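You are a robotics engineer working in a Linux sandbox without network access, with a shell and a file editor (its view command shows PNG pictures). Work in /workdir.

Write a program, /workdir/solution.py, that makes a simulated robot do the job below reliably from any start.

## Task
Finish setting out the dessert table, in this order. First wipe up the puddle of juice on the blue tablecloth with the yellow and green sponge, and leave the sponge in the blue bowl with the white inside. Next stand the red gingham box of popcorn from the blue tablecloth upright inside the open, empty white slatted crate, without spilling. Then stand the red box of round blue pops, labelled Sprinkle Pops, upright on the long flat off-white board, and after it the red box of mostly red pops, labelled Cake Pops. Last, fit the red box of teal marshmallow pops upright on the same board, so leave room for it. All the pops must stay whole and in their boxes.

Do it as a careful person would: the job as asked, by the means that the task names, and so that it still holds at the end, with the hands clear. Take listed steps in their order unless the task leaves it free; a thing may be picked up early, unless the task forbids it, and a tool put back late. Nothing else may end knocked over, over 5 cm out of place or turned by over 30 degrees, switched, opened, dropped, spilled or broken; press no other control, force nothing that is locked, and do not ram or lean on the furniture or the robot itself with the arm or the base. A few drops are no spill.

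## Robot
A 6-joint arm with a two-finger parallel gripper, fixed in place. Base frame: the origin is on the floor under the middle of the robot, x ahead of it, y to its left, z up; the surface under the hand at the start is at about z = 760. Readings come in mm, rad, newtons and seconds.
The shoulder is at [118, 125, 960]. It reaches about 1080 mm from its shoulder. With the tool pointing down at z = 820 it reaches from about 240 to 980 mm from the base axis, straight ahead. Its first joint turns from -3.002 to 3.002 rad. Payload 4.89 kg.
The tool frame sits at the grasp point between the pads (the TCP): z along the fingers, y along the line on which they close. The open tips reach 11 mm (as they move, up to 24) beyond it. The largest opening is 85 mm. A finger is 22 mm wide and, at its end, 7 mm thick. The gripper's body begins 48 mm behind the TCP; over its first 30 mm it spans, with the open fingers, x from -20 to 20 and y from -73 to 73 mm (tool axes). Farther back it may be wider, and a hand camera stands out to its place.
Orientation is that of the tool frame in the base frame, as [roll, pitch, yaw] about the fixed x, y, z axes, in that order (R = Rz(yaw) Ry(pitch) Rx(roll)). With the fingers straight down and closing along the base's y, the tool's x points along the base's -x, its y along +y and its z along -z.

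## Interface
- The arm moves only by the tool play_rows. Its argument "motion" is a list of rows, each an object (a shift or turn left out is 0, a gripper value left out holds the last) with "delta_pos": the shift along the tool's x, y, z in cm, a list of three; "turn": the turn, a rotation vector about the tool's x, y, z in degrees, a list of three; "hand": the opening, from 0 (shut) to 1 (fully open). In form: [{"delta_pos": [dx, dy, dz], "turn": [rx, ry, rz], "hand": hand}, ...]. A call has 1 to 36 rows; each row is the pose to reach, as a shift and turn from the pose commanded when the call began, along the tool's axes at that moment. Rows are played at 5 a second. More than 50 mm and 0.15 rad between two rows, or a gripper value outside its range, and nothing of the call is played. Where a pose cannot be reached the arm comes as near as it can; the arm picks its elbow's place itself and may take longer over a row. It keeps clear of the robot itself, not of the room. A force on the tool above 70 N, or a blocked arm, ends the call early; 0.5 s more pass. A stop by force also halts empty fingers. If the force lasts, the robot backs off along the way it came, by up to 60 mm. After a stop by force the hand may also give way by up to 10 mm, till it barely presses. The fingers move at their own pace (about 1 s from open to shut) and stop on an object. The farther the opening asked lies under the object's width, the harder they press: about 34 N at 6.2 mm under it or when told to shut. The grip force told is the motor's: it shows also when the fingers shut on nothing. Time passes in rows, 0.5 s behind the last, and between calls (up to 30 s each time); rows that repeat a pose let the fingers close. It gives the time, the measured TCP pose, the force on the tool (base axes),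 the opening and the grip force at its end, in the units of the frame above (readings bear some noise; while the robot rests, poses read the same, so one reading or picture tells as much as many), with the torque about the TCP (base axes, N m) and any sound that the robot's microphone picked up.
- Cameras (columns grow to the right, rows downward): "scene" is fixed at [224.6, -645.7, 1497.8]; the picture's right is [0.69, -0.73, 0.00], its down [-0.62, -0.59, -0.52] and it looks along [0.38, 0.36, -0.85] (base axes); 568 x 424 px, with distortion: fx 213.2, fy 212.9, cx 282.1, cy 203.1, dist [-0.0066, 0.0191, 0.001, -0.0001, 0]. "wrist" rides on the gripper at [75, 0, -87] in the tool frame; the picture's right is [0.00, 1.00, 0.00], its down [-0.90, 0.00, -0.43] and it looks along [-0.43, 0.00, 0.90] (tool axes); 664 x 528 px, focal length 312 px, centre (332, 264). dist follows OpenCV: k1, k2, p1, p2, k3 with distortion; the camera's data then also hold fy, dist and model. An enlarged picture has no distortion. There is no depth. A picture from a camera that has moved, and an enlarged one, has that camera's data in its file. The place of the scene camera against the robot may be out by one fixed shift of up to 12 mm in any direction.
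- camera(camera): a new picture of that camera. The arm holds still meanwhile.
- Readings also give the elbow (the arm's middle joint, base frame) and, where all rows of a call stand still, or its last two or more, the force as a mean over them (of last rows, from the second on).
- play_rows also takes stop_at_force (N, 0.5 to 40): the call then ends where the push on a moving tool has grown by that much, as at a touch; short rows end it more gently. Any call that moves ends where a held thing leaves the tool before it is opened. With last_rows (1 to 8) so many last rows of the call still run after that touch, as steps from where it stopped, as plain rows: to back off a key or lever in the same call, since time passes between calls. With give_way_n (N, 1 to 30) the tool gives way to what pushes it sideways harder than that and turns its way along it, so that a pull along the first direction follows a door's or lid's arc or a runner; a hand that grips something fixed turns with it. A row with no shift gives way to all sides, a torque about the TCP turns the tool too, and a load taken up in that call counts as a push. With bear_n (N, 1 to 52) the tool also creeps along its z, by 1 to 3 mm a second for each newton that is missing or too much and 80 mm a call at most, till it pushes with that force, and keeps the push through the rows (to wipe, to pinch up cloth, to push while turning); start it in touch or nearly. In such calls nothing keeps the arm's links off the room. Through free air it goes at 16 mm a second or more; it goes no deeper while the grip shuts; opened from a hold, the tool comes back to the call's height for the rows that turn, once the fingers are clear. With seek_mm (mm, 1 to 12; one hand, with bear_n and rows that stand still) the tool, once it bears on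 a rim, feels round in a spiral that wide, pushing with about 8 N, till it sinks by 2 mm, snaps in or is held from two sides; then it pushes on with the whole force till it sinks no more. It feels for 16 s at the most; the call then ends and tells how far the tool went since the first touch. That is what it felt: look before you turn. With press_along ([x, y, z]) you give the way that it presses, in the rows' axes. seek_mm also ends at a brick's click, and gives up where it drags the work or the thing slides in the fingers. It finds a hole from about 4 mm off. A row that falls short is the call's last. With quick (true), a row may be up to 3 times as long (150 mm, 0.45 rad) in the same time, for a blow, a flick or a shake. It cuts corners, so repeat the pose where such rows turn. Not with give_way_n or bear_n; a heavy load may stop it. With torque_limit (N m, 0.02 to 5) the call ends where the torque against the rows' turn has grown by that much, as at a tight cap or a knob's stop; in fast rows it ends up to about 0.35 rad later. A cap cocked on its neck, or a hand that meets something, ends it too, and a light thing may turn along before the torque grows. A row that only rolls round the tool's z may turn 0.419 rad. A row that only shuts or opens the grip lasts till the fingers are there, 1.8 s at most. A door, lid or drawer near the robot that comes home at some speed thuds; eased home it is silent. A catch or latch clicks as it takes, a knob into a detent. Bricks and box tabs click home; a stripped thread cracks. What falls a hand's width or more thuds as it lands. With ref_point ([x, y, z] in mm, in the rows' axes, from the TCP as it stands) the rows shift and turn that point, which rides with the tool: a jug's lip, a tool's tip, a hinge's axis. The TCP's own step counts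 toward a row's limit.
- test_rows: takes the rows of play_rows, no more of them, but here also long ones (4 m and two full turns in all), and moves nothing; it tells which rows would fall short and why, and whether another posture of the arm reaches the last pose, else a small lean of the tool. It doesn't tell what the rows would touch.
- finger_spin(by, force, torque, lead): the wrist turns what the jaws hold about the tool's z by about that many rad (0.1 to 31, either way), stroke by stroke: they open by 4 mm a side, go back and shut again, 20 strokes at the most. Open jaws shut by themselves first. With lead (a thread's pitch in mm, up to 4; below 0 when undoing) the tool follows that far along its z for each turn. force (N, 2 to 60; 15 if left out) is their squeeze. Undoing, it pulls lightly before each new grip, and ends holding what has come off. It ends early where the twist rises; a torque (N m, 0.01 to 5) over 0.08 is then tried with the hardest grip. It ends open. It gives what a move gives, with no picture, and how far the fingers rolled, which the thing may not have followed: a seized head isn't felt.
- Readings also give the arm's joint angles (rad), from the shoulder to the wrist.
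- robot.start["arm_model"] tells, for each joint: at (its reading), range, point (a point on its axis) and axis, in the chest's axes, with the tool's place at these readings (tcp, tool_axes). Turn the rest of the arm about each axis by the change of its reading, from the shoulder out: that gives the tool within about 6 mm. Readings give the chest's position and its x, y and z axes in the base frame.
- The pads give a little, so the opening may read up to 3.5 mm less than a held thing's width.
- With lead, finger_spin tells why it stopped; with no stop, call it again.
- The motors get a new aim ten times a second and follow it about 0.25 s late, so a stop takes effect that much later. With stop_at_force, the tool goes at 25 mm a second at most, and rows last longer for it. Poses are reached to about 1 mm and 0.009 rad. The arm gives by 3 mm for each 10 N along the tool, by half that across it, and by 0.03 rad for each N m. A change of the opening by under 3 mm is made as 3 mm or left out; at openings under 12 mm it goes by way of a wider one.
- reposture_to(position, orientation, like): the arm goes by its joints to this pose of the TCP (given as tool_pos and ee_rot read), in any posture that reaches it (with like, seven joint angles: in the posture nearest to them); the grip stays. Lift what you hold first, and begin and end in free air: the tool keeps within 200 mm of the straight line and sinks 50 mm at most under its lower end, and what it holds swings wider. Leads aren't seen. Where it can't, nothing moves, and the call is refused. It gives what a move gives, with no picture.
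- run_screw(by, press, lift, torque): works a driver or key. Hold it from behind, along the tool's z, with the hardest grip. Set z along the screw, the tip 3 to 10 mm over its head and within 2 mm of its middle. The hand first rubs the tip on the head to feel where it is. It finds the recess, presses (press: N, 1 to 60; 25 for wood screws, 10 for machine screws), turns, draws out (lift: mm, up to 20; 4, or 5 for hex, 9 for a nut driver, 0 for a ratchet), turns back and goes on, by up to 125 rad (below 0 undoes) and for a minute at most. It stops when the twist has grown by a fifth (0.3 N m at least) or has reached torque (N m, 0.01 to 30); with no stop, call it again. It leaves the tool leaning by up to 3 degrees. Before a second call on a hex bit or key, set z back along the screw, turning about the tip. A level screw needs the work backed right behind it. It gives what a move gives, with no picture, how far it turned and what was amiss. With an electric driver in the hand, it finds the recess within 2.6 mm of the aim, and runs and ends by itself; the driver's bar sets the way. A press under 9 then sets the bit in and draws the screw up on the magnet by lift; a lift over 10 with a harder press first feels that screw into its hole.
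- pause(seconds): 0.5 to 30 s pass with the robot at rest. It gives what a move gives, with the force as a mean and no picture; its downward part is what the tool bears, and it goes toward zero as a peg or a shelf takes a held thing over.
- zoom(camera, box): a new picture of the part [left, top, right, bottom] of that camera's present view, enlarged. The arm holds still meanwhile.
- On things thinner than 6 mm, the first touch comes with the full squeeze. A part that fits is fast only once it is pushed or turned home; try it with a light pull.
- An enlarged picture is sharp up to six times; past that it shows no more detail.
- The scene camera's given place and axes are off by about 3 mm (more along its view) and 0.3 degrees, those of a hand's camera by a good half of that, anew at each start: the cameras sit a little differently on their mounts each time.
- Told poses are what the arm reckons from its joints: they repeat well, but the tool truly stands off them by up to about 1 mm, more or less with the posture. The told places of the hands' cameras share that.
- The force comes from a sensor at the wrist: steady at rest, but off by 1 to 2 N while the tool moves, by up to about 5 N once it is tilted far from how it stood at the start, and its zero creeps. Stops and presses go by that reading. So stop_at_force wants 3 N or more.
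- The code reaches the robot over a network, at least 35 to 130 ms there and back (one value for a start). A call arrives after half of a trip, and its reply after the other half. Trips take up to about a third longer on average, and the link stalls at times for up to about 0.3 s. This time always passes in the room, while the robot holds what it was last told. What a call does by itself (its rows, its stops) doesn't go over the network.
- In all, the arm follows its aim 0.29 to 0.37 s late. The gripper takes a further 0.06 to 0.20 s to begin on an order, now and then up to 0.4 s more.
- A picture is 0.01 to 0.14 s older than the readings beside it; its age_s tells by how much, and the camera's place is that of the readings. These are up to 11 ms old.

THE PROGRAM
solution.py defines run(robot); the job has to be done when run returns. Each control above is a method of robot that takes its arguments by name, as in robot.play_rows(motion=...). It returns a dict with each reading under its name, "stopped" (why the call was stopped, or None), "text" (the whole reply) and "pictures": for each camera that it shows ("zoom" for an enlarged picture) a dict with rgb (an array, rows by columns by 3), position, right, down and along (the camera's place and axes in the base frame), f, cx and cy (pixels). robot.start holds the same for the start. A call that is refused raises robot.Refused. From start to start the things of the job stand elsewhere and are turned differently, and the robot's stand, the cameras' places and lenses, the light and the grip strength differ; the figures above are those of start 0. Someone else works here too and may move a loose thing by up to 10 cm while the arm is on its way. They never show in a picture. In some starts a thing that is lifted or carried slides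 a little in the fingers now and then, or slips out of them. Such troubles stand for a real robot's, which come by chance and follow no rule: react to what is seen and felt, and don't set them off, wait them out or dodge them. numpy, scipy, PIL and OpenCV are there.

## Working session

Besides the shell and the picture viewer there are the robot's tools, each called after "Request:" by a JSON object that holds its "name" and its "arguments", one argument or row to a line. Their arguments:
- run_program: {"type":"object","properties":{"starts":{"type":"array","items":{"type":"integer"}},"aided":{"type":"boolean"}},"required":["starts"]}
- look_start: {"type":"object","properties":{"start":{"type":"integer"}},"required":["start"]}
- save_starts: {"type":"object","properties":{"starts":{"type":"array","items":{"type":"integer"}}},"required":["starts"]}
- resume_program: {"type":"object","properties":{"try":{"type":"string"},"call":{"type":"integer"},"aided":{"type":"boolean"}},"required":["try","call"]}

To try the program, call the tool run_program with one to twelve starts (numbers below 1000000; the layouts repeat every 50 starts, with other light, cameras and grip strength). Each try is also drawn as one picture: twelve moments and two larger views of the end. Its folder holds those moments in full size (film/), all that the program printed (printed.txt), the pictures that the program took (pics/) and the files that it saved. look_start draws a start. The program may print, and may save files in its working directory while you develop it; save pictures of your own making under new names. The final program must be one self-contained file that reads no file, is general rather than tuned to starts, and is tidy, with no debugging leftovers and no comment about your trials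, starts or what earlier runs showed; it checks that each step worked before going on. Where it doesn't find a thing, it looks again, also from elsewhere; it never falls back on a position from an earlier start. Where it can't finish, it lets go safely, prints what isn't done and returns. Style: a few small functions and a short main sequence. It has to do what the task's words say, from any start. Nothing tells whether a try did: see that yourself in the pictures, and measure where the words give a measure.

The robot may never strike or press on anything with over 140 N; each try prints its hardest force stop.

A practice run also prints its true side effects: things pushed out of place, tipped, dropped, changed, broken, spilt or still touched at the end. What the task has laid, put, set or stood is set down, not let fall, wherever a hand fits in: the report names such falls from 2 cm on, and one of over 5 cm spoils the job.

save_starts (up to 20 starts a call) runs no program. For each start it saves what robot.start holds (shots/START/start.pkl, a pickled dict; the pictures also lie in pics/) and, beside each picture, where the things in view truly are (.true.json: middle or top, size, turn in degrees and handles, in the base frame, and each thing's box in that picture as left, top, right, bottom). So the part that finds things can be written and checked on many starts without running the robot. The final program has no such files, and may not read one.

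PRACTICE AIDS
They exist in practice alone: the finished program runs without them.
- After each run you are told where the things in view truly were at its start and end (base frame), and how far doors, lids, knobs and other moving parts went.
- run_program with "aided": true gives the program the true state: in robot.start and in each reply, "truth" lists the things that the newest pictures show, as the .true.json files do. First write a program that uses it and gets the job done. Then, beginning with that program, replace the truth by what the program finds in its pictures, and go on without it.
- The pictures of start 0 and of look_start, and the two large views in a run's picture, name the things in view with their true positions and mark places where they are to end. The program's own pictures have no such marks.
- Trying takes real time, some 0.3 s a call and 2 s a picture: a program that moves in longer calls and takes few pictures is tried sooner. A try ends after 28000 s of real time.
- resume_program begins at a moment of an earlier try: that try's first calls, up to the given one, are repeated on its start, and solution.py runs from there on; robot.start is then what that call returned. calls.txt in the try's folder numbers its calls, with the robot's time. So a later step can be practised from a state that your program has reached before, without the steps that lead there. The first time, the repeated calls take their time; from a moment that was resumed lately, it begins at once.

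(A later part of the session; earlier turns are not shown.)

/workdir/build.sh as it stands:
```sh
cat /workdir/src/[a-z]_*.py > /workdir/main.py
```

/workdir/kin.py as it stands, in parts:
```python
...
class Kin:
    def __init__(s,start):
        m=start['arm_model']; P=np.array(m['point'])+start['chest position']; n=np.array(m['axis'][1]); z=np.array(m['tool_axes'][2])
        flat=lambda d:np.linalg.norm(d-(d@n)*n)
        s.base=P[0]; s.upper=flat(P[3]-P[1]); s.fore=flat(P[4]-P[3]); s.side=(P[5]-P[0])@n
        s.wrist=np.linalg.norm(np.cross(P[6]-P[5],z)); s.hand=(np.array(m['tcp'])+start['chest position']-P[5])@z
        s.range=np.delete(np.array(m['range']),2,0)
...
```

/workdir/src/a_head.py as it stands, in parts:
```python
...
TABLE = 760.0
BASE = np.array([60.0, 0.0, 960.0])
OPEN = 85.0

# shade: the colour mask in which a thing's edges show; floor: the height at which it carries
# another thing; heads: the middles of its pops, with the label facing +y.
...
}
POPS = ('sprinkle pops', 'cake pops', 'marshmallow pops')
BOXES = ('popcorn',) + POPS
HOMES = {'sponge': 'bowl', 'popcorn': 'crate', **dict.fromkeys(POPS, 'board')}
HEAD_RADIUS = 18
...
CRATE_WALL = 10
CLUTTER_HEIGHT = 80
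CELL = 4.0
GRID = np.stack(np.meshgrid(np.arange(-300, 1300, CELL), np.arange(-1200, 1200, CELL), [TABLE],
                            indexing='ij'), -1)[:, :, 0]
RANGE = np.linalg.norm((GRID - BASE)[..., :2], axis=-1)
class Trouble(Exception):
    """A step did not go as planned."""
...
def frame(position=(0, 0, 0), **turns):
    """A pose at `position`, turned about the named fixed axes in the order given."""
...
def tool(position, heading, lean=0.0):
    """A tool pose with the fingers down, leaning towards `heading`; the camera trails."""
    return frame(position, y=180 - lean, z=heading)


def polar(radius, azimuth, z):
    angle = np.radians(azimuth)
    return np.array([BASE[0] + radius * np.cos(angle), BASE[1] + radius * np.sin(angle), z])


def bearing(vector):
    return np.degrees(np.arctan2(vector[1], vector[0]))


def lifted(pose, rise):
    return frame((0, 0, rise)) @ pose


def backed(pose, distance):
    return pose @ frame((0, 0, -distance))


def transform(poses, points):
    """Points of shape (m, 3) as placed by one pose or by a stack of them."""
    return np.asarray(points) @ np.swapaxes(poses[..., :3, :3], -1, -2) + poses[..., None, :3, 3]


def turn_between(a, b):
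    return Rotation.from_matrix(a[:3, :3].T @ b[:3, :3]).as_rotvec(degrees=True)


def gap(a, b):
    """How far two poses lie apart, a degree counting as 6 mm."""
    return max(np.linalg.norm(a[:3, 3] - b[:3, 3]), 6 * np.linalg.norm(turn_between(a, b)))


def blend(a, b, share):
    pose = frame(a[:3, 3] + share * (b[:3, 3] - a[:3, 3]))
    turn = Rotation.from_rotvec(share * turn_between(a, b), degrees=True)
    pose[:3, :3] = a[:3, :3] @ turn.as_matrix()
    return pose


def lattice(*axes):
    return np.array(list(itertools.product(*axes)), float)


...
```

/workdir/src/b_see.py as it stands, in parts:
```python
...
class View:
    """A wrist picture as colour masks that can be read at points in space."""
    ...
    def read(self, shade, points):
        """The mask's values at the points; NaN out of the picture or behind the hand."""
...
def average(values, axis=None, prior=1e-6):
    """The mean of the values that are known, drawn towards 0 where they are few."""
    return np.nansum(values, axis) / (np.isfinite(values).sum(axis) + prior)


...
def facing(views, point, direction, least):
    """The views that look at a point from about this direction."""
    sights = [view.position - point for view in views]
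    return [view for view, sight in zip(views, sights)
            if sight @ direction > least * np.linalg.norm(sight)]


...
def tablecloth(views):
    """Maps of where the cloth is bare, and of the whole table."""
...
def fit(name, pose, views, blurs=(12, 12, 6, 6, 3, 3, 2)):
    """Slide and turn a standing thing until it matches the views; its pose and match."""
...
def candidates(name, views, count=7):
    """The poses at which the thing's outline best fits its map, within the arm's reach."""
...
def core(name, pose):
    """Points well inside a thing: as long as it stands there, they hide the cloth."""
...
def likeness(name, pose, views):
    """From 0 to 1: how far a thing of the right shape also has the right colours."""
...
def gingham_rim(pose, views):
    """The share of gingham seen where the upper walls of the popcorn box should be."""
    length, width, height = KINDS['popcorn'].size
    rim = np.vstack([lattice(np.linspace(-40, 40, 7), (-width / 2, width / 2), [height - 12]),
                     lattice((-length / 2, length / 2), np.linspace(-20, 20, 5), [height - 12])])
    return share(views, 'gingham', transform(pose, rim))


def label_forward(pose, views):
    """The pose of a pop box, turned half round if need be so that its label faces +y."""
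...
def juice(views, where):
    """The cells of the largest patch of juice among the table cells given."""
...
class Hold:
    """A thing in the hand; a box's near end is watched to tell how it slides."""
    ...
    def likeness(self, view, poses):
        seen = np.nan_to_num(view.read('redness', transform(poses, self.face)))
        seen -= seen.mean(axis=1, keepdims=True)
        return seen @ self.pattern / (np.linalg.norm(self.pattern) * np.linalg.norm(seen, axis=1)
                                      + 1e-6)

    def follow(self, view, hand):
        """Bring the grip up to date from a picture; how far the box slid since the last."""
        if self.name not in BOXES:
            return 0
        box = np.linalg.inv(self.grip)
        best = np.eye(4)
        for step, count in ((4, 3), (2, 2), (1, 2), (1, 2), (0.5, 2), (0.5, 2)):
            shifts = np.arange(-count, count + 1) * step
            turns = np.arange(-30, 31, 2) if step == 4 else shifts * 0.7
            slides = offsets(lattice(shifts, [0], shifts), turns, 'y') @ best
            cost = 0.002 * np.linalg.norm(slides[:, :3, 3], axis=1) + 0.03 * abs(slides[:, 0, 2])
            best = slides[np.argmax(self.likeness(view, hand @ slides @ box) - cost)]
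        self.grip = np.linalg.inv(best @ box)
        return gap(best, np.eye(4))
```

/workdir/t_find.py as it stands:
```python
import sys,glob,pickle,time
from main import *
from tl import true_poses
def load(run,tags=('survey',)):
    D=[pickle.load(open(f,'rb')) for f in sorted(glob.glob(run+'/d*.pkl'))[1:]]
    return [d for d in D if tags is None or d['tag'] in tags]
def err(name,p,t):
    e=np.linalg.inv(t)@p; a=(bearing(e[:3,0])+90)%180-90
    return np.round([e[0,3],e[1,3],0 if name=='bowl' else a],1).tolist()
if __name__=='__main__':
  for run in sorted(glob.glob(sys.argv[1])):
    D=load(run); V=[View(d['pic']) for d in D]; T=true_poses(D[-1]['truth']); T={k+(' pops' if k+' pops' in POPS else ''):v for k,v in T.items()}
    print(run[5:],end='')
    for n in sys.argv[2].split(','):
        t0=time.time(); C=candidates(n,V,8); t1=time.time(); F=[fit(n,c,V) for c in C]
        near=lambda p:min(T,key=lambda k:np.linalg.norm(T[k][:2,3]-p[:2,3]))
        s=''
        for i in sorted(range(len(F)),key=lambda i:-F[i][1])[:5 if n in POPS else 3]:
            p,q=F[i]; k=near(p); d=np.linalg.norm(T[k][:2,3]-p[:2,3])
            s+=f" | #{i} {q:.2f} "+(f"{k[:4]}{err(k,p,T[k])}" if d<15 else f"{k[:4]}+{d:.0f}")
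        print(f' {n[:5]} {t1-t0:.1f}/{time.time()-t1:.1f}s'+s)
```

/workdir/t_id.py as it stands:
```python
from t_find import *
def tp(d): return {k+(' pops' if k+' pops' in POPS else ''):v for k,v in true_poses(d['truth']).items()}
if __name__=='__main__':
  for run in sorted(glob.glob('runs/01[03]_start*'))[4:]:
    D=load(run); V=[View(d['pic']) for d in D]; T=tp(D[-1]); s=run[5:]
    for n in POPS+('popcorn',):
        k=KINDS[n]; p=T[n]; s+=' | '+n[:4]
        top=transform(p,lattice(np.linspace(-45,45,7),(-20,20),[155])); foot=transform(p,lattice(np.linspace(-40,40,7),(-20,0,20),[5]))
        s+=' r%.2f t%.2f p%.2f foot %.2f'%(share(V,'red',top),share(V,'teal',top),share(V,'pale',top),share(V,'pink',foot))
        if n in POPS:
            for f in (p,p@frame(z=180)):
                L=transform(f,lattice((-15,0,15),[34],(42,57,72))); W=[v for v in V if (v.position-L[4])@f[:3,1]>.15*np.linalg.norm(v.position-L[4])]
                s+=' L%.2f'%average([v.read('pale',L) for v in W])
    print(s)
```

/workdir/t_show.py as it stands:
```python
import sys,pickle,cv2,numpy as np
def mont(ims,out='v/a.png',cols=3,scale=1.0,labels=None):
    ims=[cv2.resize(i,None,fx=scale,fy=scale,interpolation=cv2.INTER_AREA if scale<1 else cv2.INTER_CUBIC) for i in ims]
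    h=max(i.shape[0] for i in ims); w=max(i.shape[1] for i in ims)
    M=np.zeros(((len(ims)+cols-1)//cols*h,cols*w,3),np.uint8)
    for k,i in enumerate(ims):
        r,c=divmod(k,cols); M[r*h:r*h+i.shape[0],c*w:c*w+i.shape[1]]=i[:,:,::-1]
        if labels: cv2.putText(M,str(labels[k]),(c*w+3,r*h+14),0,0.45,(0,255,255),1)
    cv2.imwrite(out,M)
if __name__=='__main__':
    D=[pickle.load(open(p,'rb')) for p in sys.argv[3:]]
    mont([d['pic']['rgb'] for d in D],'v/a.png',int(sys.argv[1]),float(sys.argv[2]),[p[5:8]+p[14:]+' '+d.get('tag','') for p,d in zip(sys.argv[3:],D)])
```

```bash
cd /workdir; python - <<'E'
s=open('src/b_see.py').read()
s=s.replace("""        self.grip = np.linalg.inv(best @ box)
        return gap""","""        if self.likeness(view, (hand @ best @ box)[None])[0] < 0.8:
            return 0
        self.grip = np.linalg.inv(best @ box)
        return gap""")
open('src/b_see.py','w').write(s)
E
cat > src/c_plan.py <<'E'
# ---------------------------------------------------------------- room to move

def balls(low, high, radius):
    """Rows of x, y, z and radius that roughly fill a block."""
    axes = [np.linspace(a + radius, b - radius,
                        int(np.ceil((b - a - 2 * radius) / max(1.3 * radius, 12))) + 1)
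            if b - a > 2 * radius else [(a + b) / 2] for a, b in zip(low, high)]
    return lattice(*axes, [radius])


FINGER = np.vstack([balls((-11, 42, -26), (11, 52, 15), 5), balls((-18, 40, -48), (18, 68, -24), 12)])
HAND = np.vstack([
    FINGER, FINGER * (1, -1, 1, 1),
    balls((-20, -73, -90), (20, 73, -48), 12),       # knuckles
    balls((-30, -38, -110), (37, 38, -84), 12),      # body
    balls((-38, -38, -170), (38, 38, -80), 38),
    balls((-57, -15, -115), (-35, 15, -77), 8),      # plug
    balls((35, -8, -125), (70, 8, -100), 8),         # bracket
    balls((62, -15, -116), (98, 15, -80), 15)])      # camera
LINK_RADII = (65, 55, 45, 45, 45, 45, 45, 45, 50, 45, 45, 46, 45, 46, 42, 42)
MAST = np.array([-75, -169])
UP = np.array([0, 0, 1.0])


class Linkage:
    """The arm's joint angles and links for a tool pose, with the elbow up."""

    def __init__(self, start):
        model = start['arm_model']
        joints, across = np.array(model['point']), np.array(model['axis'][1])
        along = np.array(model['tool_axes'][2])
        self.upper = np.linalg.norm(np.cross(joints[3] - joints[1], across))
        self.fore = np.linalg.norm(np.cross(joints[4] - joints[3], across))
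        self.side = (joints[5] - joints[0]) @ across
        self.wrist = np.linalg.norm(np.cross(joints[6] - joints[5], along))
        self.hand = (model['tcp'] - joints[5]) @ along
        self.limits = np.delete(np.array(model['range']), 2, axis=0)

    def solve(self, poses):
        """Joint angles, the slack left in the joints (as a length) and points along the links."""
        x, z = poses[:, :3, 0], poses[:, :3, 2]
        flange = poses[:, :3, 3] - self.hand * z - BASE
        pan = (np.arctan2(flange[:, 1], flange[:, 0])
               - np.arcsin(np.minimum(1, self.side / np.hypot(flange[:, 0], flange[:, 1]))))
        out = np.c_[np.cos(pan), np.sin(pan), 0 * pan]
        across = np.cross(UP, out)
        link = np.cross(z, across)
        link /= np.linalg.norm(link, axis=1, keepdims=True)
        wrist = flange - self.wrist * link - self.side * across
        reach = np.linalg.norm(wrist, axis=1)
        bend = np.arccos(np.clip((reach ** 2 - self.upper ** 2 - self.fore ** 2)
                                 / (2 * self.upper * self.fore), -1, 1))
        tilt = (np.arctan2((wrist * out).sum(1), wrist[:, 2])
                - np.arctan2(self.fore * np.sin(bend), self.upper + self.fore * np.cos(bend)))
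        pitch = tilt + bend + np.arctan2(link[:, 2], (link * out).sum(1))
        swivel = np.arccos((z * across).sum(1))
        roll = np.arctan2((np.cross(x, link) * z).sum(1), -(link * x).sum(1))
        angles = np.c_[pan, tilt, bend, pitch, swivel, roll]
        spare = np.c_[angles - self.limits[:, 0], self.limits[:, 1] - angles,
                      2.75 - bend, np.sin(swivel) - 0.25].min(axis=1)
        slack = np.minimum(200 * spare, self.upper + self.fore - reach)
        elbow = self.upper * (np.sin(tilt)[:, None] * out + np.cos(tilt)[:, None] * UP)
        points = [*np.linspace(elbow, wrist, 9), wrist - 15 * across, wrist + 60 * across,
                  wrist + self.side * across - 15 * link, flange - 50 * link,
                  flange - 15 * z, flange + 35 * z, flange + 80 * z]
        return angles, slack, np.stack(points, axis=1) + BASE


def outside(name, pose, points):
    """How far points lie outside a thing's outline as seen from above; negative within."""
    length, width, _ = KINDS[name].size
    local = abs((points - pose[:3, 3]) @ pose[:3, :2])
    if name == 'bowl':
        return np.linalg.norm(local, axis=-1) - length / 2
    beyond = local - (length / 2, width / 2)
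    return np.linalg.norm(beyond.clip(0), axis=-1) + beyond.max(axis=-1).clip(max=0)


def distance(name, pose, points):
    """How far points lie from a standing thing, pops included; bowl and crate are hollow."""
    kind = KINDS[name]
    flat = outside(name, pose, points)
    if name in ('bowl', 'crate'):
        flat = np.maximum(flat, -flat - (25 if name == 'bowl' else CRATE_WALL))
    apart = np.hypot(flat.clip(0), (points[..., 2] - pose[2, 3] - kind.size[2]).clip(0))
    if kind.heads:
        local = (points - pose[:3, 3]) @ pose[:3, :3]
        beyond = local - local.clip(np.min(kind.heads, axis=0), np.max(kind.heads, axis=0))
        apart = np.minimum(apart, np.linalg.norm(beyond, axis=-1) - HEAD_RADIUS)
    return apart


def cargo(name, grip):
    """Balls that stand for a held thing, in the tool's frame."""
    length, width, height = KINDS[name].size
    filled = np.vstack([balls((-length / 2, -width / 2, 0), (length / 2, width / 2, height), 14),
                        *[(*head, HEAD_RADIUS) for head in KINDS[name].heads]])
    return np.c_[transform(np.linalg.inv(grip), filled[:, :3]), filled[:, 3]]


def risk(clearance):
    return np.exp(-max(clearance, -60) / 12)


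class World:
    """What is known of the table, and the room that it leaves the arm."""

    def __init__(self, start):
        self.linkage = Linkage(start)
        self.things, self.done, self.views = {}, set(), []
        self.puddle = np.zeros(RANGE.shape, bool)
        self.to_clutter = np.full(RANGE.shape, 1000.0)

    def resting(self, name, pose):
        """The pose at the height of whatever carries the thing there."""
        home = HOMES.get(name)
        inside = home in self.things and outside(home, self.things[home], pose[:3, 3]) < -15
        return lifted(pose, TABLE + (KINDS[home].floor if inside else 0) - pose[2, 3])

    def find(self, name):
        """The pose of the best likeness of a thing in the views, or None."""
        best, best_score = None, KINDS[name].least
        others = [pose[:3, 3] for other, pose in self.things.items() if other in BOXES]
        for guess in candidates(name, self.views):
            if name in BOXES and any(np.linalg.norm(guess[:3, 3] - at) < 45 for at in others):
                continue
            pose, score = fit(name, self.resting(name, guess), self.views)
            score *= likeness(name, pose, self.views)
            if score > best_score:
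                best, best_score = pose, score
        return label_forward(best, self.views) if best is not None and name in POPS else best

    def update(self, views):
        """Find all that isn't put away yet; whatever else covers the cloth is clutter."""
        self.views = views
        self.done -= set(self.moved(views))
        kept = self.done | {HOMES[name] for name in self.done if name in HOMES}
        self.things = {name: pose for name, pose in self.things.items() if name in kept}
        for name in KINDS:
            if name not in self.things and (pose := self.find(name)) is not None:
                self.things[name] = pose
        bare, table = tablecloth(views)
        covered = table & ~bare
        for name, pose in self.things.items():
            covered &= outside(name, pose, GRID) > (4 if name in ('board', 'crate') else 10)
        self.puddle = juice(views, covered & self.isolated(covered))
        covered &= ~ndimage.binary_dilation(self.puddle, iterations=3)
        clutter = ndimage.binary_opening(covered, np.ones((5, 5)))
        self.to_clutter = ndimage.distance_transform_edt(~clutter) * CELL

    @staticmethod
    def isolated(covered):
        """The cells of patches that are of a puddle's size and within easy reach."""
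        patches, _ = ndimage.label(ndimage.binary_opening(covered, np.ones((5, 5))))
        area = np.bincount(patches.ravel())[patches] * CELL ** 2
        return (area > 2000) & (area < 22000) & (RANGE < 850)

    def moved(self, views):
        """The things through which the cloth now shows."""
        gone = []
        for name, pose in self.things.items():
            points = core(name, pose)
            seen = [1 - view.read('solid', points) for view in facing(views, points[-1], UP, 0.6)]
            if not (name == 'sponge' and name in self.done) and average(seen, prior=4) > 0.17:
                gone.append(name)
        return gone

    def missing(self):
        names = [name for name in KINDS if name not in self.things]
        return names + (['juice'] if 'juice' not in self.done and not self.puddle.any() else [])

    def clearance(self, way, skip=None, grip=None):
        """The least gap along a way; `skip` is the thing reached for, or held by `grip`."""
        poses = [way[0]]
        for a, b in zip(way, way[1:]):
            count = int(gap(a, b) / 25) + 1
            poses += [blend(a, b, (k + 1) / count) for k in range(count)]
        poses = np.array(poses)
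        angles, slack, links = self.linkage.solve(poses)
        if abs(np.diff(angles[:, 5])).max(initial=0) > 1:
            return -100
        carried = HAND if grip is None else np.vstack([HAND, cargo(skip, grip)])
        points = np.concatenate([links, transform(poses, carried[:, :3])], axis=1)
        radii = np.broadcast_to(np.r_[LINK_RADII, carried[:, 3]], points.shape[:2])
        over = points[..., 2] - radii - TABLE
        mast = np.linalg.norm(points[..., :2] - MAST, axis=-1) - np.where(points[..., 2] > 1310, 45, 10)
        gaps = [slack.min() + 15, (mast - radii).min(), over[:, :len(LINK_RADII)].min(),
                over[:, len(LINK_RADII) + 2 * len(FINGER):len(LINK_RADII) + len(HAND)].min() + 10]
        points, radii = points[over < 260], radii[over < 260]
        if len(points):
            cells = np.clip(np.rint((points - GRID[0, 0])[:, :2] / CELL), 0, np.array(RANGE.shape) - 1)
            above = (points[:, 2] - TABLE - CLUTTER_HEIGHT).clip(0)
            gaps.append((np.hypot(self.to_clutter[tuple(cells.astype(int).T)], above) - radii).min())
            gaps += [(distance(name, pose, points) - radii).min()
                     for name, pose in self.things.items() if name not in (skip, 'board')]
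        return min(gaps)

    def swing(self, a, b):
        """A way from one pose to another that goes round the base."""
        ends = []
        for pose, angles in zip((a, b), self.linkage.solve(np.array([a, b]))[0]):
            offset, heading = pose[:3, 3] - BASE, bearing(pose[:3, 1]) - 90
            heading += 360 * round((np.degrees(angles[0] - angles[5]) - heading) / 360)
            lean = np.degrees(np.arctan2(-pose[2, 0], -pose[2, 2]))
            ends.append(np.array([np.hypot(*offset[:2]), bearing(offset), pose[2, 3], heading, lean]))
        count = int((abs(ends[1] - ends[0]) * (1, 12, 1, 4, 4)).max() / 30) + 2
        return [a] + [tool(polar(*at[:3]), *at[3:]) for at in np.linspace(*ends, count)[1:-1]] + [b]

    def route(self, a, b, skip=None, grip=None):
        """Up, across and down: high with an empty hand, low with a load. Its cost and poses."""
        top = max(a[2, 3], b[2, 3])
        heights = ([1140, 1080, 1020, 960, 0] if grip is None else
                   [top + rise for rise in (30, 65, 105, 150, 180, 215)])
        best = (np.inf, None)
        for rank, z in enumerate(heights):
            if best[0] > 0.02 * rank:
                way = [a, *self.swing(*(lifted(end, max(0, z - end[2, 3])) for end in (a, b))), b]
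                clearance = self.clearance(way, skip, grip)
                if clearance > 0:
                    best = min(best, (risk(clearance - 10) + 0.02 * rank, way), key=lambda r: r[0])
        return best


def grips(name):
    """Tool poses in a thing's own frame, each with a cost. Boxes are pinched near the rim,
    which is as deep as the pads reach, and from an end, under the pops."""
    length, _, height = KINDS[name].size
    if name == 'sponge':
        options = [(abs(lean) / 200, (0, 0, 30), lean) for lean in (0, -20, 20)]
    elif name == 'popcorn':
        options = [(0, (0, 0, height - 19), 15), (0.02, (-5, 0, height - 16), 25)]
        options += [(0.1, (22 - length / 2, 0, height - 16), lean) for lean in (25, 35, 45)]
    else:
        options = [(0, (21 - length / 2, 0, height - 15), lean) for lean in range(45, 85, 5)]
    heads = np.reshape(KINDS[name].heads, (-1, 3))
    for (cost, point, lean), end in itertools.product(options, (0, 180)):
        grip = frame(z=end) @ tool(point, 0, lean)
        hand = transform(np.array([backed(grip, d) for d in (0, 15, 30, 60)]), HAND[:, :3])
        apart = np.linalg.norm(hand[..., None, :] - heads, axis=-1) - HAND[:, 3:] - HEAD_RADIUS
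        if apart.min(initial=60) > 3:
            yield cost + risk(2 * apart.min(initial=60)), grip


def spots(world, name):
    """The poses in which a thing may be left. Pop boxes stand across the board, side by side,
    and its middle is kept for the last of them."""
    home = world.things[HOMES[name]]
    if name == 'sponge':
        places = lattice([0], range(0, 360, 30))
    elif name == 'popcorn':
        places = lattice((0, -90, 90), (90, -90, 0, 180))
    else:
        places = lattice([0] if name == POPS[-1] else (-118, 118), (90, -90))
    return [home @ frame((x, 0, KINDS[HOMES[name]].floor), z=yaw) for x, yaw in places]


def plan(world, name):
    """The grip and the spot for a thing that leave the most room from start to end."""
    options = []
    for cost, grip in grips(name):
        take = world.things[name] @ grip
        coming = world.clearance([backed(take, 120), take], name)
        for spot in spots(world, name) if coming > 0 else ():
            leave = spot @ grip
            going = min(world.clearance([lifted(leave, 25), leave], name, grip),
                        world.clearance([leave, backed(leave, 90)], name))
            if going > 0:
                options.append((cost + risk(coming) + risk(going), take, leave, grip, spot))
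    best = (np.inf, None, None)
    for cost, take, leave, grip, spot in sorted(options, key=lambda option: option[0])[:14]:
        if cost < best[0]:
            cost += world.route(take, leave, name, grip)[0]
            best = min(best, (cost, grip, spot), key=lambda option: option[0])
    if best[1] is None:
        raise Trouble(f'there is no room to move the {name}')
    return best[1:]


def plan_wipe(world, grip):
    """To-and-fro strokes over the puddle, turned the way that leaves the most room."""
    cells = GRID[world.puddle]
    best = (np.inf, None)
    for yaw in range(0, 360, 15):
        middle = frame(cells.mean(axis=0), z=yaw)
        local = transform(np.linalg.inv(middle), cells)
        low, high = local.min(axis=0), local.max(axis=0)
        inset = min(32, (high - low)[0] / 2)
        lanes = np.linspace(low[0] + inset, high[0] - inset, 2 + int((high - low)[0] / 130))
        way = [middle @ frame((x, y, 0)) @ grip
               for x in lanes for y in (low[1] - 8, high[1] + 8, low[1] - 8)]
        clearance = world.clearance([lifted(way[0], 60), *way, lifted(way[-1], 60)], 'sponge', grip)
        roll = world.linkage.solve(way[0][None])[0][0, 5]
        if clearance > 0:
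            best = min(best, (risk(clearance) + 0.02 * abs(roll), way), key=lambda r: r[0])
    if best[1] is None:
        raise Trouble('there is no room to wipe')
    return best[1]


E
cat > src/d_act.py <<'E'
# ---------------------------------------------------------------- moving

class Arm:
    """The robot, driven by poses in the base frame."""

    def __init__(self, robot):
        self.robot, self.reading, self.hold = robot, robot.start, None

    @property
    def pose(self):
        roll, pitch, yaw = np.degrees(self.reading['ee_rot'])
        return frame(self.reading['tool_pos'], x=roll, y=pitch, z=yaw)

    def look(self):
        return View(self.robot.camera(camera='wrist')['pictures']['wrist'])

    def play(self, poses, opening=None, **options):
        """One call of rows; whether it was stopped early."""
        rows = [{'delta_pos': list(transform(np.linalg.inv(self.pose), pose[None, :3, 3])[0] / 10),
                 'turn': list(turn_between(self.pose, pose))} for pose in poses]
        if opening is not None:
            rows = [{**row, 'hand': opening / OPEN} for row in rows]
        self.reading = self.robot.play_rows(motion=rows, **options)
        if self.hold and self.reading['gripper_force'] < 2.5:
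            name, self.hold = self.hold.name, None
            raise Trouble(f'the {name} slipped out of the fingers')
        return bool(self.reading['stopped'])

    def glide(self, way, speed, **options):
        """Go through the poses with a soft start and end; whether it was stopped early."""
        way = [self.pose, *way]
        marks = np.cumsum([0] + [gap(a, b) + 1e-3 for a, b in zip(way, way[1:])])
        calls = int(np.ceil(marks[-1] / speed / 6))
        count = int(np.ceil(marks[-1] / speed / calls * 5)) + 2
        pace = np.minimum(np.minimum(np.arange(count), np.arange(count)[::-1]) + 1, 3)
        for call in range(calls):
            along = (call + np.cumsum(pace) / pace.sum()) / calls * marks[-1]
            places = np.interp(along, marks, np.arange(len(way))).clip(max=len(way) - 1 - 1e-9)
            if self.play([blend(way[int(k)], way[int(k) + 1], k % 1) for k in places], **options):
                return True
        return False

    def move(self, *way, speed=220, **options):
        stopped = self.glide(way, speed, **options)
        if stopped or gap(self.pose, way[-1]) > 20:
            raise Trouble(f"the arm did not get through ({self.reading['stopped'] or 'fell short'})")

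    def feel(self, pose, speed):
        """Go towards a pose until something is touched; whether it was."""
        return self.glide([pose], speed, stop_at_force=4.5)

    def squeeze(self, opening, force):
        """Close step by step until the grip is firm enough, and no firmer."""
        for step in range(5):
            self.play([self.pose], opening - 3.05 * step)
            if self.reading['gripper_force'] >= force:
                break
        return self.reading['gripper_force'] > force / 2

    def release(self):
        self.hold = None
        self.play([self.pose], OPEN)


def travel(arm, world, pose):
    """Take the hand, and what it holds, to a pose."""
    load = (arm.hold.name, arm.hold.grip) if arm.hold else ()
    way = world.route(arm.pose, pose, *load)[1]
    if way is None:
        raise Trouble('there is no free way for the arm')
    arm.move(*way[1:], speed=130 if load else 220)


def withdraw(arm, world, name):
    """Draw the open fingers straight back from a thing."""
    for reach in (110, 90, 70, 50, 30):
        if world.clearance([backed(arm.pose, 10), backed(arm.pose, reach)], name) > 0:
            return arm.move(backed(arm.pose, reach), speed=80)


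def look_over(arm, world, attempt):
    """Pictures of the table from a near and a far arc; each attempt uses other places."""
    travel(arm, world, tool(polar(400, 0, 1220), 0, -25))
    views = [arm.look()]
    table = tablecloth(views)[1]
    ahead = bearing(GRID[table & (RANGE < RANGE[table].min() + 60)].mean(axis=0) - BASE)
    ahead += (0, 9, -5)[attempt % 3]
    closer = (0, 50, 20)[attempt % 3]
    poses = [tool(polar(450 - closer, ahead + turn, 1220), ahead + turn, -5)
             for turn in (-35, -5, 25, 55)]
    poses += [tool(polar(790 - closer, ahead + turn, 1200), ahead + turn + 190, -28)
              for turn in (32, 12, -8, -28)]
    for pose in poses:
        if world.clearance([pose]) > 0:
            travel(arm, world, pose)
            views.append(arm.look())
    return views


def survey(arm, world, attempt):
    for again in range(3):
        world.update(look_over(arm, world, attempt + again))
        if not world.missing():
            break


def check_table(arm, world):
    """A new picture, in which all must still stand where it was."""
    view = arm.look()
    moved = [name for name in world.moved([view]) if not (arm.hold and name == arm.hold.name)]
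    if moved:
        raise Trouble(f'the {moved[0]} is no longer where it was')
    return view


def sight(arm, world, name, close_views):
    """Look at a thing from where the hand is, and bring its pose up to date."""
    close_views.append(check_table(arm, world))
    known = world.things[name]
    close, score = fit(name, known, close_views)
    if score < 0.25 or gap(close, known) > 70 or np.linalg.norm((close - known)[:3, 3]) > 20:
        raise Trouble(f'the {name} is no longer where it was')
    joint = fit(name, known, close_views + world.views, (6, 3, 3, 2))[0]
    apart = abs((close - joint)[:3, 3] @ joint[:3, :3])
    world.things[name] = joint if apart[0] < 9 and apart[1] < 6 else close


# ---------------------------------------------------------------- the job

def pick(arm, world, name, grip):
    """Close in on a thing, looking again on the way, and grip it."""
    take = world.things[name] @ grip
    stops = [d for d in (230, 120) if d == 120 or world.clearance([backed(take, d), take], name) > 15]
    travel(arm, world, backed(take, stops[0]))
    close_views = []
    for stop in stops[1:] + [55]:
        sight(arm, world, name, close_views)
        arm.move(backed(world.things[name] @ grip, stop), speed=120)
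    sight(arm, world, name, close_views)
    arm.move(world.things[name] @ grip, speed=25, stop_at_force=7)
    firm = arm.squeeze(43, 7) if name == 'sponge' else arm.squeeze(KINDS[name].size[1] - 1, 18)
    if not firm:
        raise Trouble(f'the fingers missed the {name}')
    origin = world.things.pop(name)
    arm.hold = Hold(name, np.linalg.inv(origin) @ arm.pose, origin, arm.look())


def wipe(arm, world):
    """Rub the held sponge over the puddle until no juice shows."""
    grip = arm.hold.grip
    around = ndimage.binary_dilation(world.puddle, iterations=10)
    for _ in range(4):
        way = plan_wipe(world, grip)
        travel(arm, world, lifted(way[0], 20))
        check_table(arm, world)
        if not arm.feel(lifted(way[0], -12), 12):
            raise Trouble('the sponge did not meet the table')
        for stroke in np.reshape(way, (-1, 3, 4, 4)):
            rise = arm.pose[2, 3] - stroke[0][2, 3]
            arm.glide([lifted(pose, rise) for pose in stroke], 70, bear_n=6,
                      press_along=list(-arm.pose[2, :3]))
        middle = frame(GRID[around].mean(axis=0), z=bearing(way[0][:3, 1]) - 90)
        travel(arm, world, middle @ tool((60, 0, 260), 0))
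        world.puddle = juice([check_table(arm, world)], around)
        if world.puddle.sum() * CELL ** 2 < 100:
            world.done.add('juice')
            return
    raise Trouble('some juice is left')


def landing(spot, hold):
    """Tool poses from the touch of a box's lowest edge until it stands flat on the spot.
    A box that has pivoted in the pads is rolled back upright on that edge."""
    attitude = spot[:3, :3] @ hold.planned[:3, :3]
    turn = hold.planned[:3, :3] @ hold.grip[:3, :3].T
    tilt = np.degrees(np.arctan2(turn[0, 2], turn[2, 2]))
    edge = np.array([np.sign(tilt) * KINDS[hold.name].size[0] / 2, 0, 0])
    way = []
    for angle in np.linspace(tilt, 0, 6):
        pose = spot @ frame(edge, y=angle) @ frame(-edge) @ hold.grip
        pose[:3, :3] = attitude
        way.append(pose)
    return way


def set_down(arm, world, spot):
    """Carry the held thing over a spot, lower it until it is borne, and let go."""
    hold = arm.hold
    route = world.route(arm.pose, spot @ hold.planned, hold.name, hold.planned)[1]
    if route is None:
        raise Trouble(f'there is no free way for the {hold.name}')
    arm.move(route[1], speed=80)
    hold.follow(arm.look(), arm.pose)
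    sag = max(0, landing(spot, hold)[0][2, 3] - route[-1][2, 3])
    arm.move(*[lifted(pose, sag) for pose in route[1:-1]], speed=130)
    hold.follow(check_table(arm, world), arm.pose)
    for _ in range(4):
        way = landing(spot, hold)
        arm.move(lifted(way[0], max(20, arm.pose[2, 3] - way[0][2, 3])), speed=60)
        touched = arm.feel(lifted(way[0], 10), 25) or arm.feel(lifted(way[0], -14), 10)
        early = arm.pose[2, 3] - way[0][2, 3]
        if hold.follow(arm.look(), arm.pose) < 22 and touched and early < 30:
            break
    else:
        raise Trouble(f'the {hold.name} would not go down on its spot')
    if gap(way[0], way[-1]) > 6:
        arm.glide([lifted(pose, early - 1) for pose in way[1:]], 15, stop_at_force=15)
    arm.release()
    world.things[hold.name] = spot
    withdraw(arm, world, hold.name)


def confirm(world, name, view):
    """See that a thing stands upright and well within its home."""
    pose, home = world.things[name], HOMES[name]
    if name == 'popcorn':
        there = gingham_rim(pose, [view]) > 0.15
    else:
        pose, score = fit(name, pose, [view])
        there = score > 0.3
    if not there or outside(home, world.things[home], pose[:3, 3]) > -45:
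        raise Trouble(f'the {name} is not seen standing on its spot')
    world.things[name] = pose
    world.done.add(name)


def put_away(arm, world, name):
    needed = {name, HOMES[name]} | ({'juice'} if name == 'sponge' else set())
    if needed & set(world.missing()):
        raise Trouble(f"not found: {', '.join(needed & set(world.missing()))}")
    grip, spot = plan(world, name)
    pick(arm, world, name, grip)
    if name == 'sponge' and 'juice' not in world.done:
        wipe(arm, world)
    set_down(arm, world, spot)
    confirm(world, name, check_table(arm, world))


def let_go(arm, world, name):
    """Put back what is held and draw the hand clear."""
    try:
        if arm.hold:
            set_down(arm, world, arm.hold.origin)
        else:
            arm.release()
            withdraw(arm, world, name)
    except (Trouble, arm.robot.Refused) as trouble:
        print(f'While letting go: {trouble}.')


def run(robot):
    arm, world = Arm(robot), World(robot.start)
    for attempt in range(8):
        name = None
        try:
            survey(arm, world, attempt)
            for name in HOMES:
                if name not in world.done:
                    put_away(arm, world, name)
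            print('The dessert table is set out.')
            return
        except (Trouble, robot.Refused) as trouble:
            print(f'Looking again: {trouble}.')
            let_go(arm, world, name)
    print('Not done:', ', '.join(name for name in ('juice', *HOMES) if name not in world.done))
E
python - <<'E'
s=open('/workdir/src/a_head.py').read()
i=s.index('# shade:'); j=s.index('POPS = (')
s=s[:i]+'''# shade: the colour mask in which a thing's edges show; least: the match that it takes to
# count as found; floor: the height at which it carries another thing; heads: the middles of
# its pops, with the label facing +y.
Kind = namedtuple('Kind', 'size shade least floor heads', defaults=(0, ()))
KINDS = {
    'bowl': Kind((248, 248, 100), 'solid', 0.36, floor=8),
    'crate': Kind((395, 154, 133), 'bright', 0.45, floor=6),
    'board': Kind((370, 116, 9), 'solid', 0.26, floor=9),
    'sponge': Kind((90, 60, 32), 'green', 0.3),
    'marshmallow pops': Kind((110, 68, 112), 'red', 0.22, heads=(
        (-67, 20, 155), (-32, 19, 145), (-2, 20, 157), (32, 20, 156), (67, 19, 145),
        (-52, -23, 158), (-19, -24, 163), (17, -22, 158), (50, -21, 151))),
    'cake pops': Kind((110, 68, 112), 'red', 0.2, heads=(
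        (6, 20, 133), (69, 20, 149), (-42, -22, 152), (6, -21, 151), (54, -21, 151))),
    'sprinkle pops': Kind((105, 68, 112), 'red', 0.2, heads=(
        (-34, 23, 153), (11, 21, 142), (-19, -29, 172), (23, -28, 173), (66, -28, 178))),
    'popcorn': Kind((106, 61, 163), 'popcorn', 0.13),
}
'''+s[j:]
open('/workdir/src/a_head.py','w').write(s)
E
sh build.sh; cat > t_world.py <<'E'
from t_id import *
np.set_printoptions(precision=1,suppress=True,linewidth=200)
from t_show import mont
ims=[]
for run in sorted(glob.glob(sys.argv[1])):
    D=load(run); T=tp(D[-1]); w=World(pickle.load(open('shots/0/start.pkl','rb'))); t0=time.time(); w.update([View(d['pic']) for d in D])
    print(run[5:],'%.0fs'%(time.time()-t0),w.missing(),w.puddle.sum()*16,max(np.linalg.norm((w.things[n]-T[n])[:2,3]) for n in w.things if n in T).round(1),[round(np.trace(w.things[n].T@T[n])*0+w.things[n][:3,1]@T[n][:3,1]) for n in POPS],w.moved(w.views))
    ims.append(np.uint8(np.dstack([w.puddle,w.to_clutter==0,np.any([outside(n,p,GRID)<0 for n,p in w.things.items()],0)])*255)[::-1,::-1])
    s=''
    for n in HOMES:
        t0=time.time()
        try: grip,spot=plan(w,n)
        except Trouble as e: s+=' FAIL '+n; continue
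        take=w.things[n]@grip; leave=spot@grip; c,way=w.route(take,leave,n,grip); loc=np.linalg.inv(w.things[HOMES[n]])@spot
        s+=' | %s lean %.0f x%.0f at %.0f/%.0f c %.0f %.0f %.0f rise %.0f %.1fs'%(n[:4],np.degrees(np.arctan2(-grip[2,0],-grip[2,2])),grip[0,3],loc[0,3],bearing(loc[:3,0]),w.clearance([backed(take,120),take],n),w.clearance(way,n,grip),w.clearance([leave,backed(leave,90)],n),way[1][2,3]-take[2,3],time.time()-t0)
        w.things.pop(n)
        if n=='sponge': s+=' wipe %.0f'%w.clearance(plan_wipe(w,grip),n,grip)
        w.things[n]=spot
    print(s)
mont(ims,cols=4,scale=.75)
E
python t_world.py 'runs/013*'
```

```text
Traceback (most recent call last):
  File "/workdir/t_world.py", line 7, in <module>
    print(run[5:],'%.0fs'%(time.time()-t0),w.missing(),w.puddle.sum()*16,max(np.linalg.norm((w.things[n]-T[n])[:2,3]) for n in w.things if n in T).round(1),[round(np.trace(w.things[n].T@T[n])*0+w.things[n][:3,1]@T[n][:3,1]) for n in POPS],w.moved(w.views))
                                                                                                                                                                            ~~~~~~~~^^^
KeyError: 'sprinkle pops'
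```

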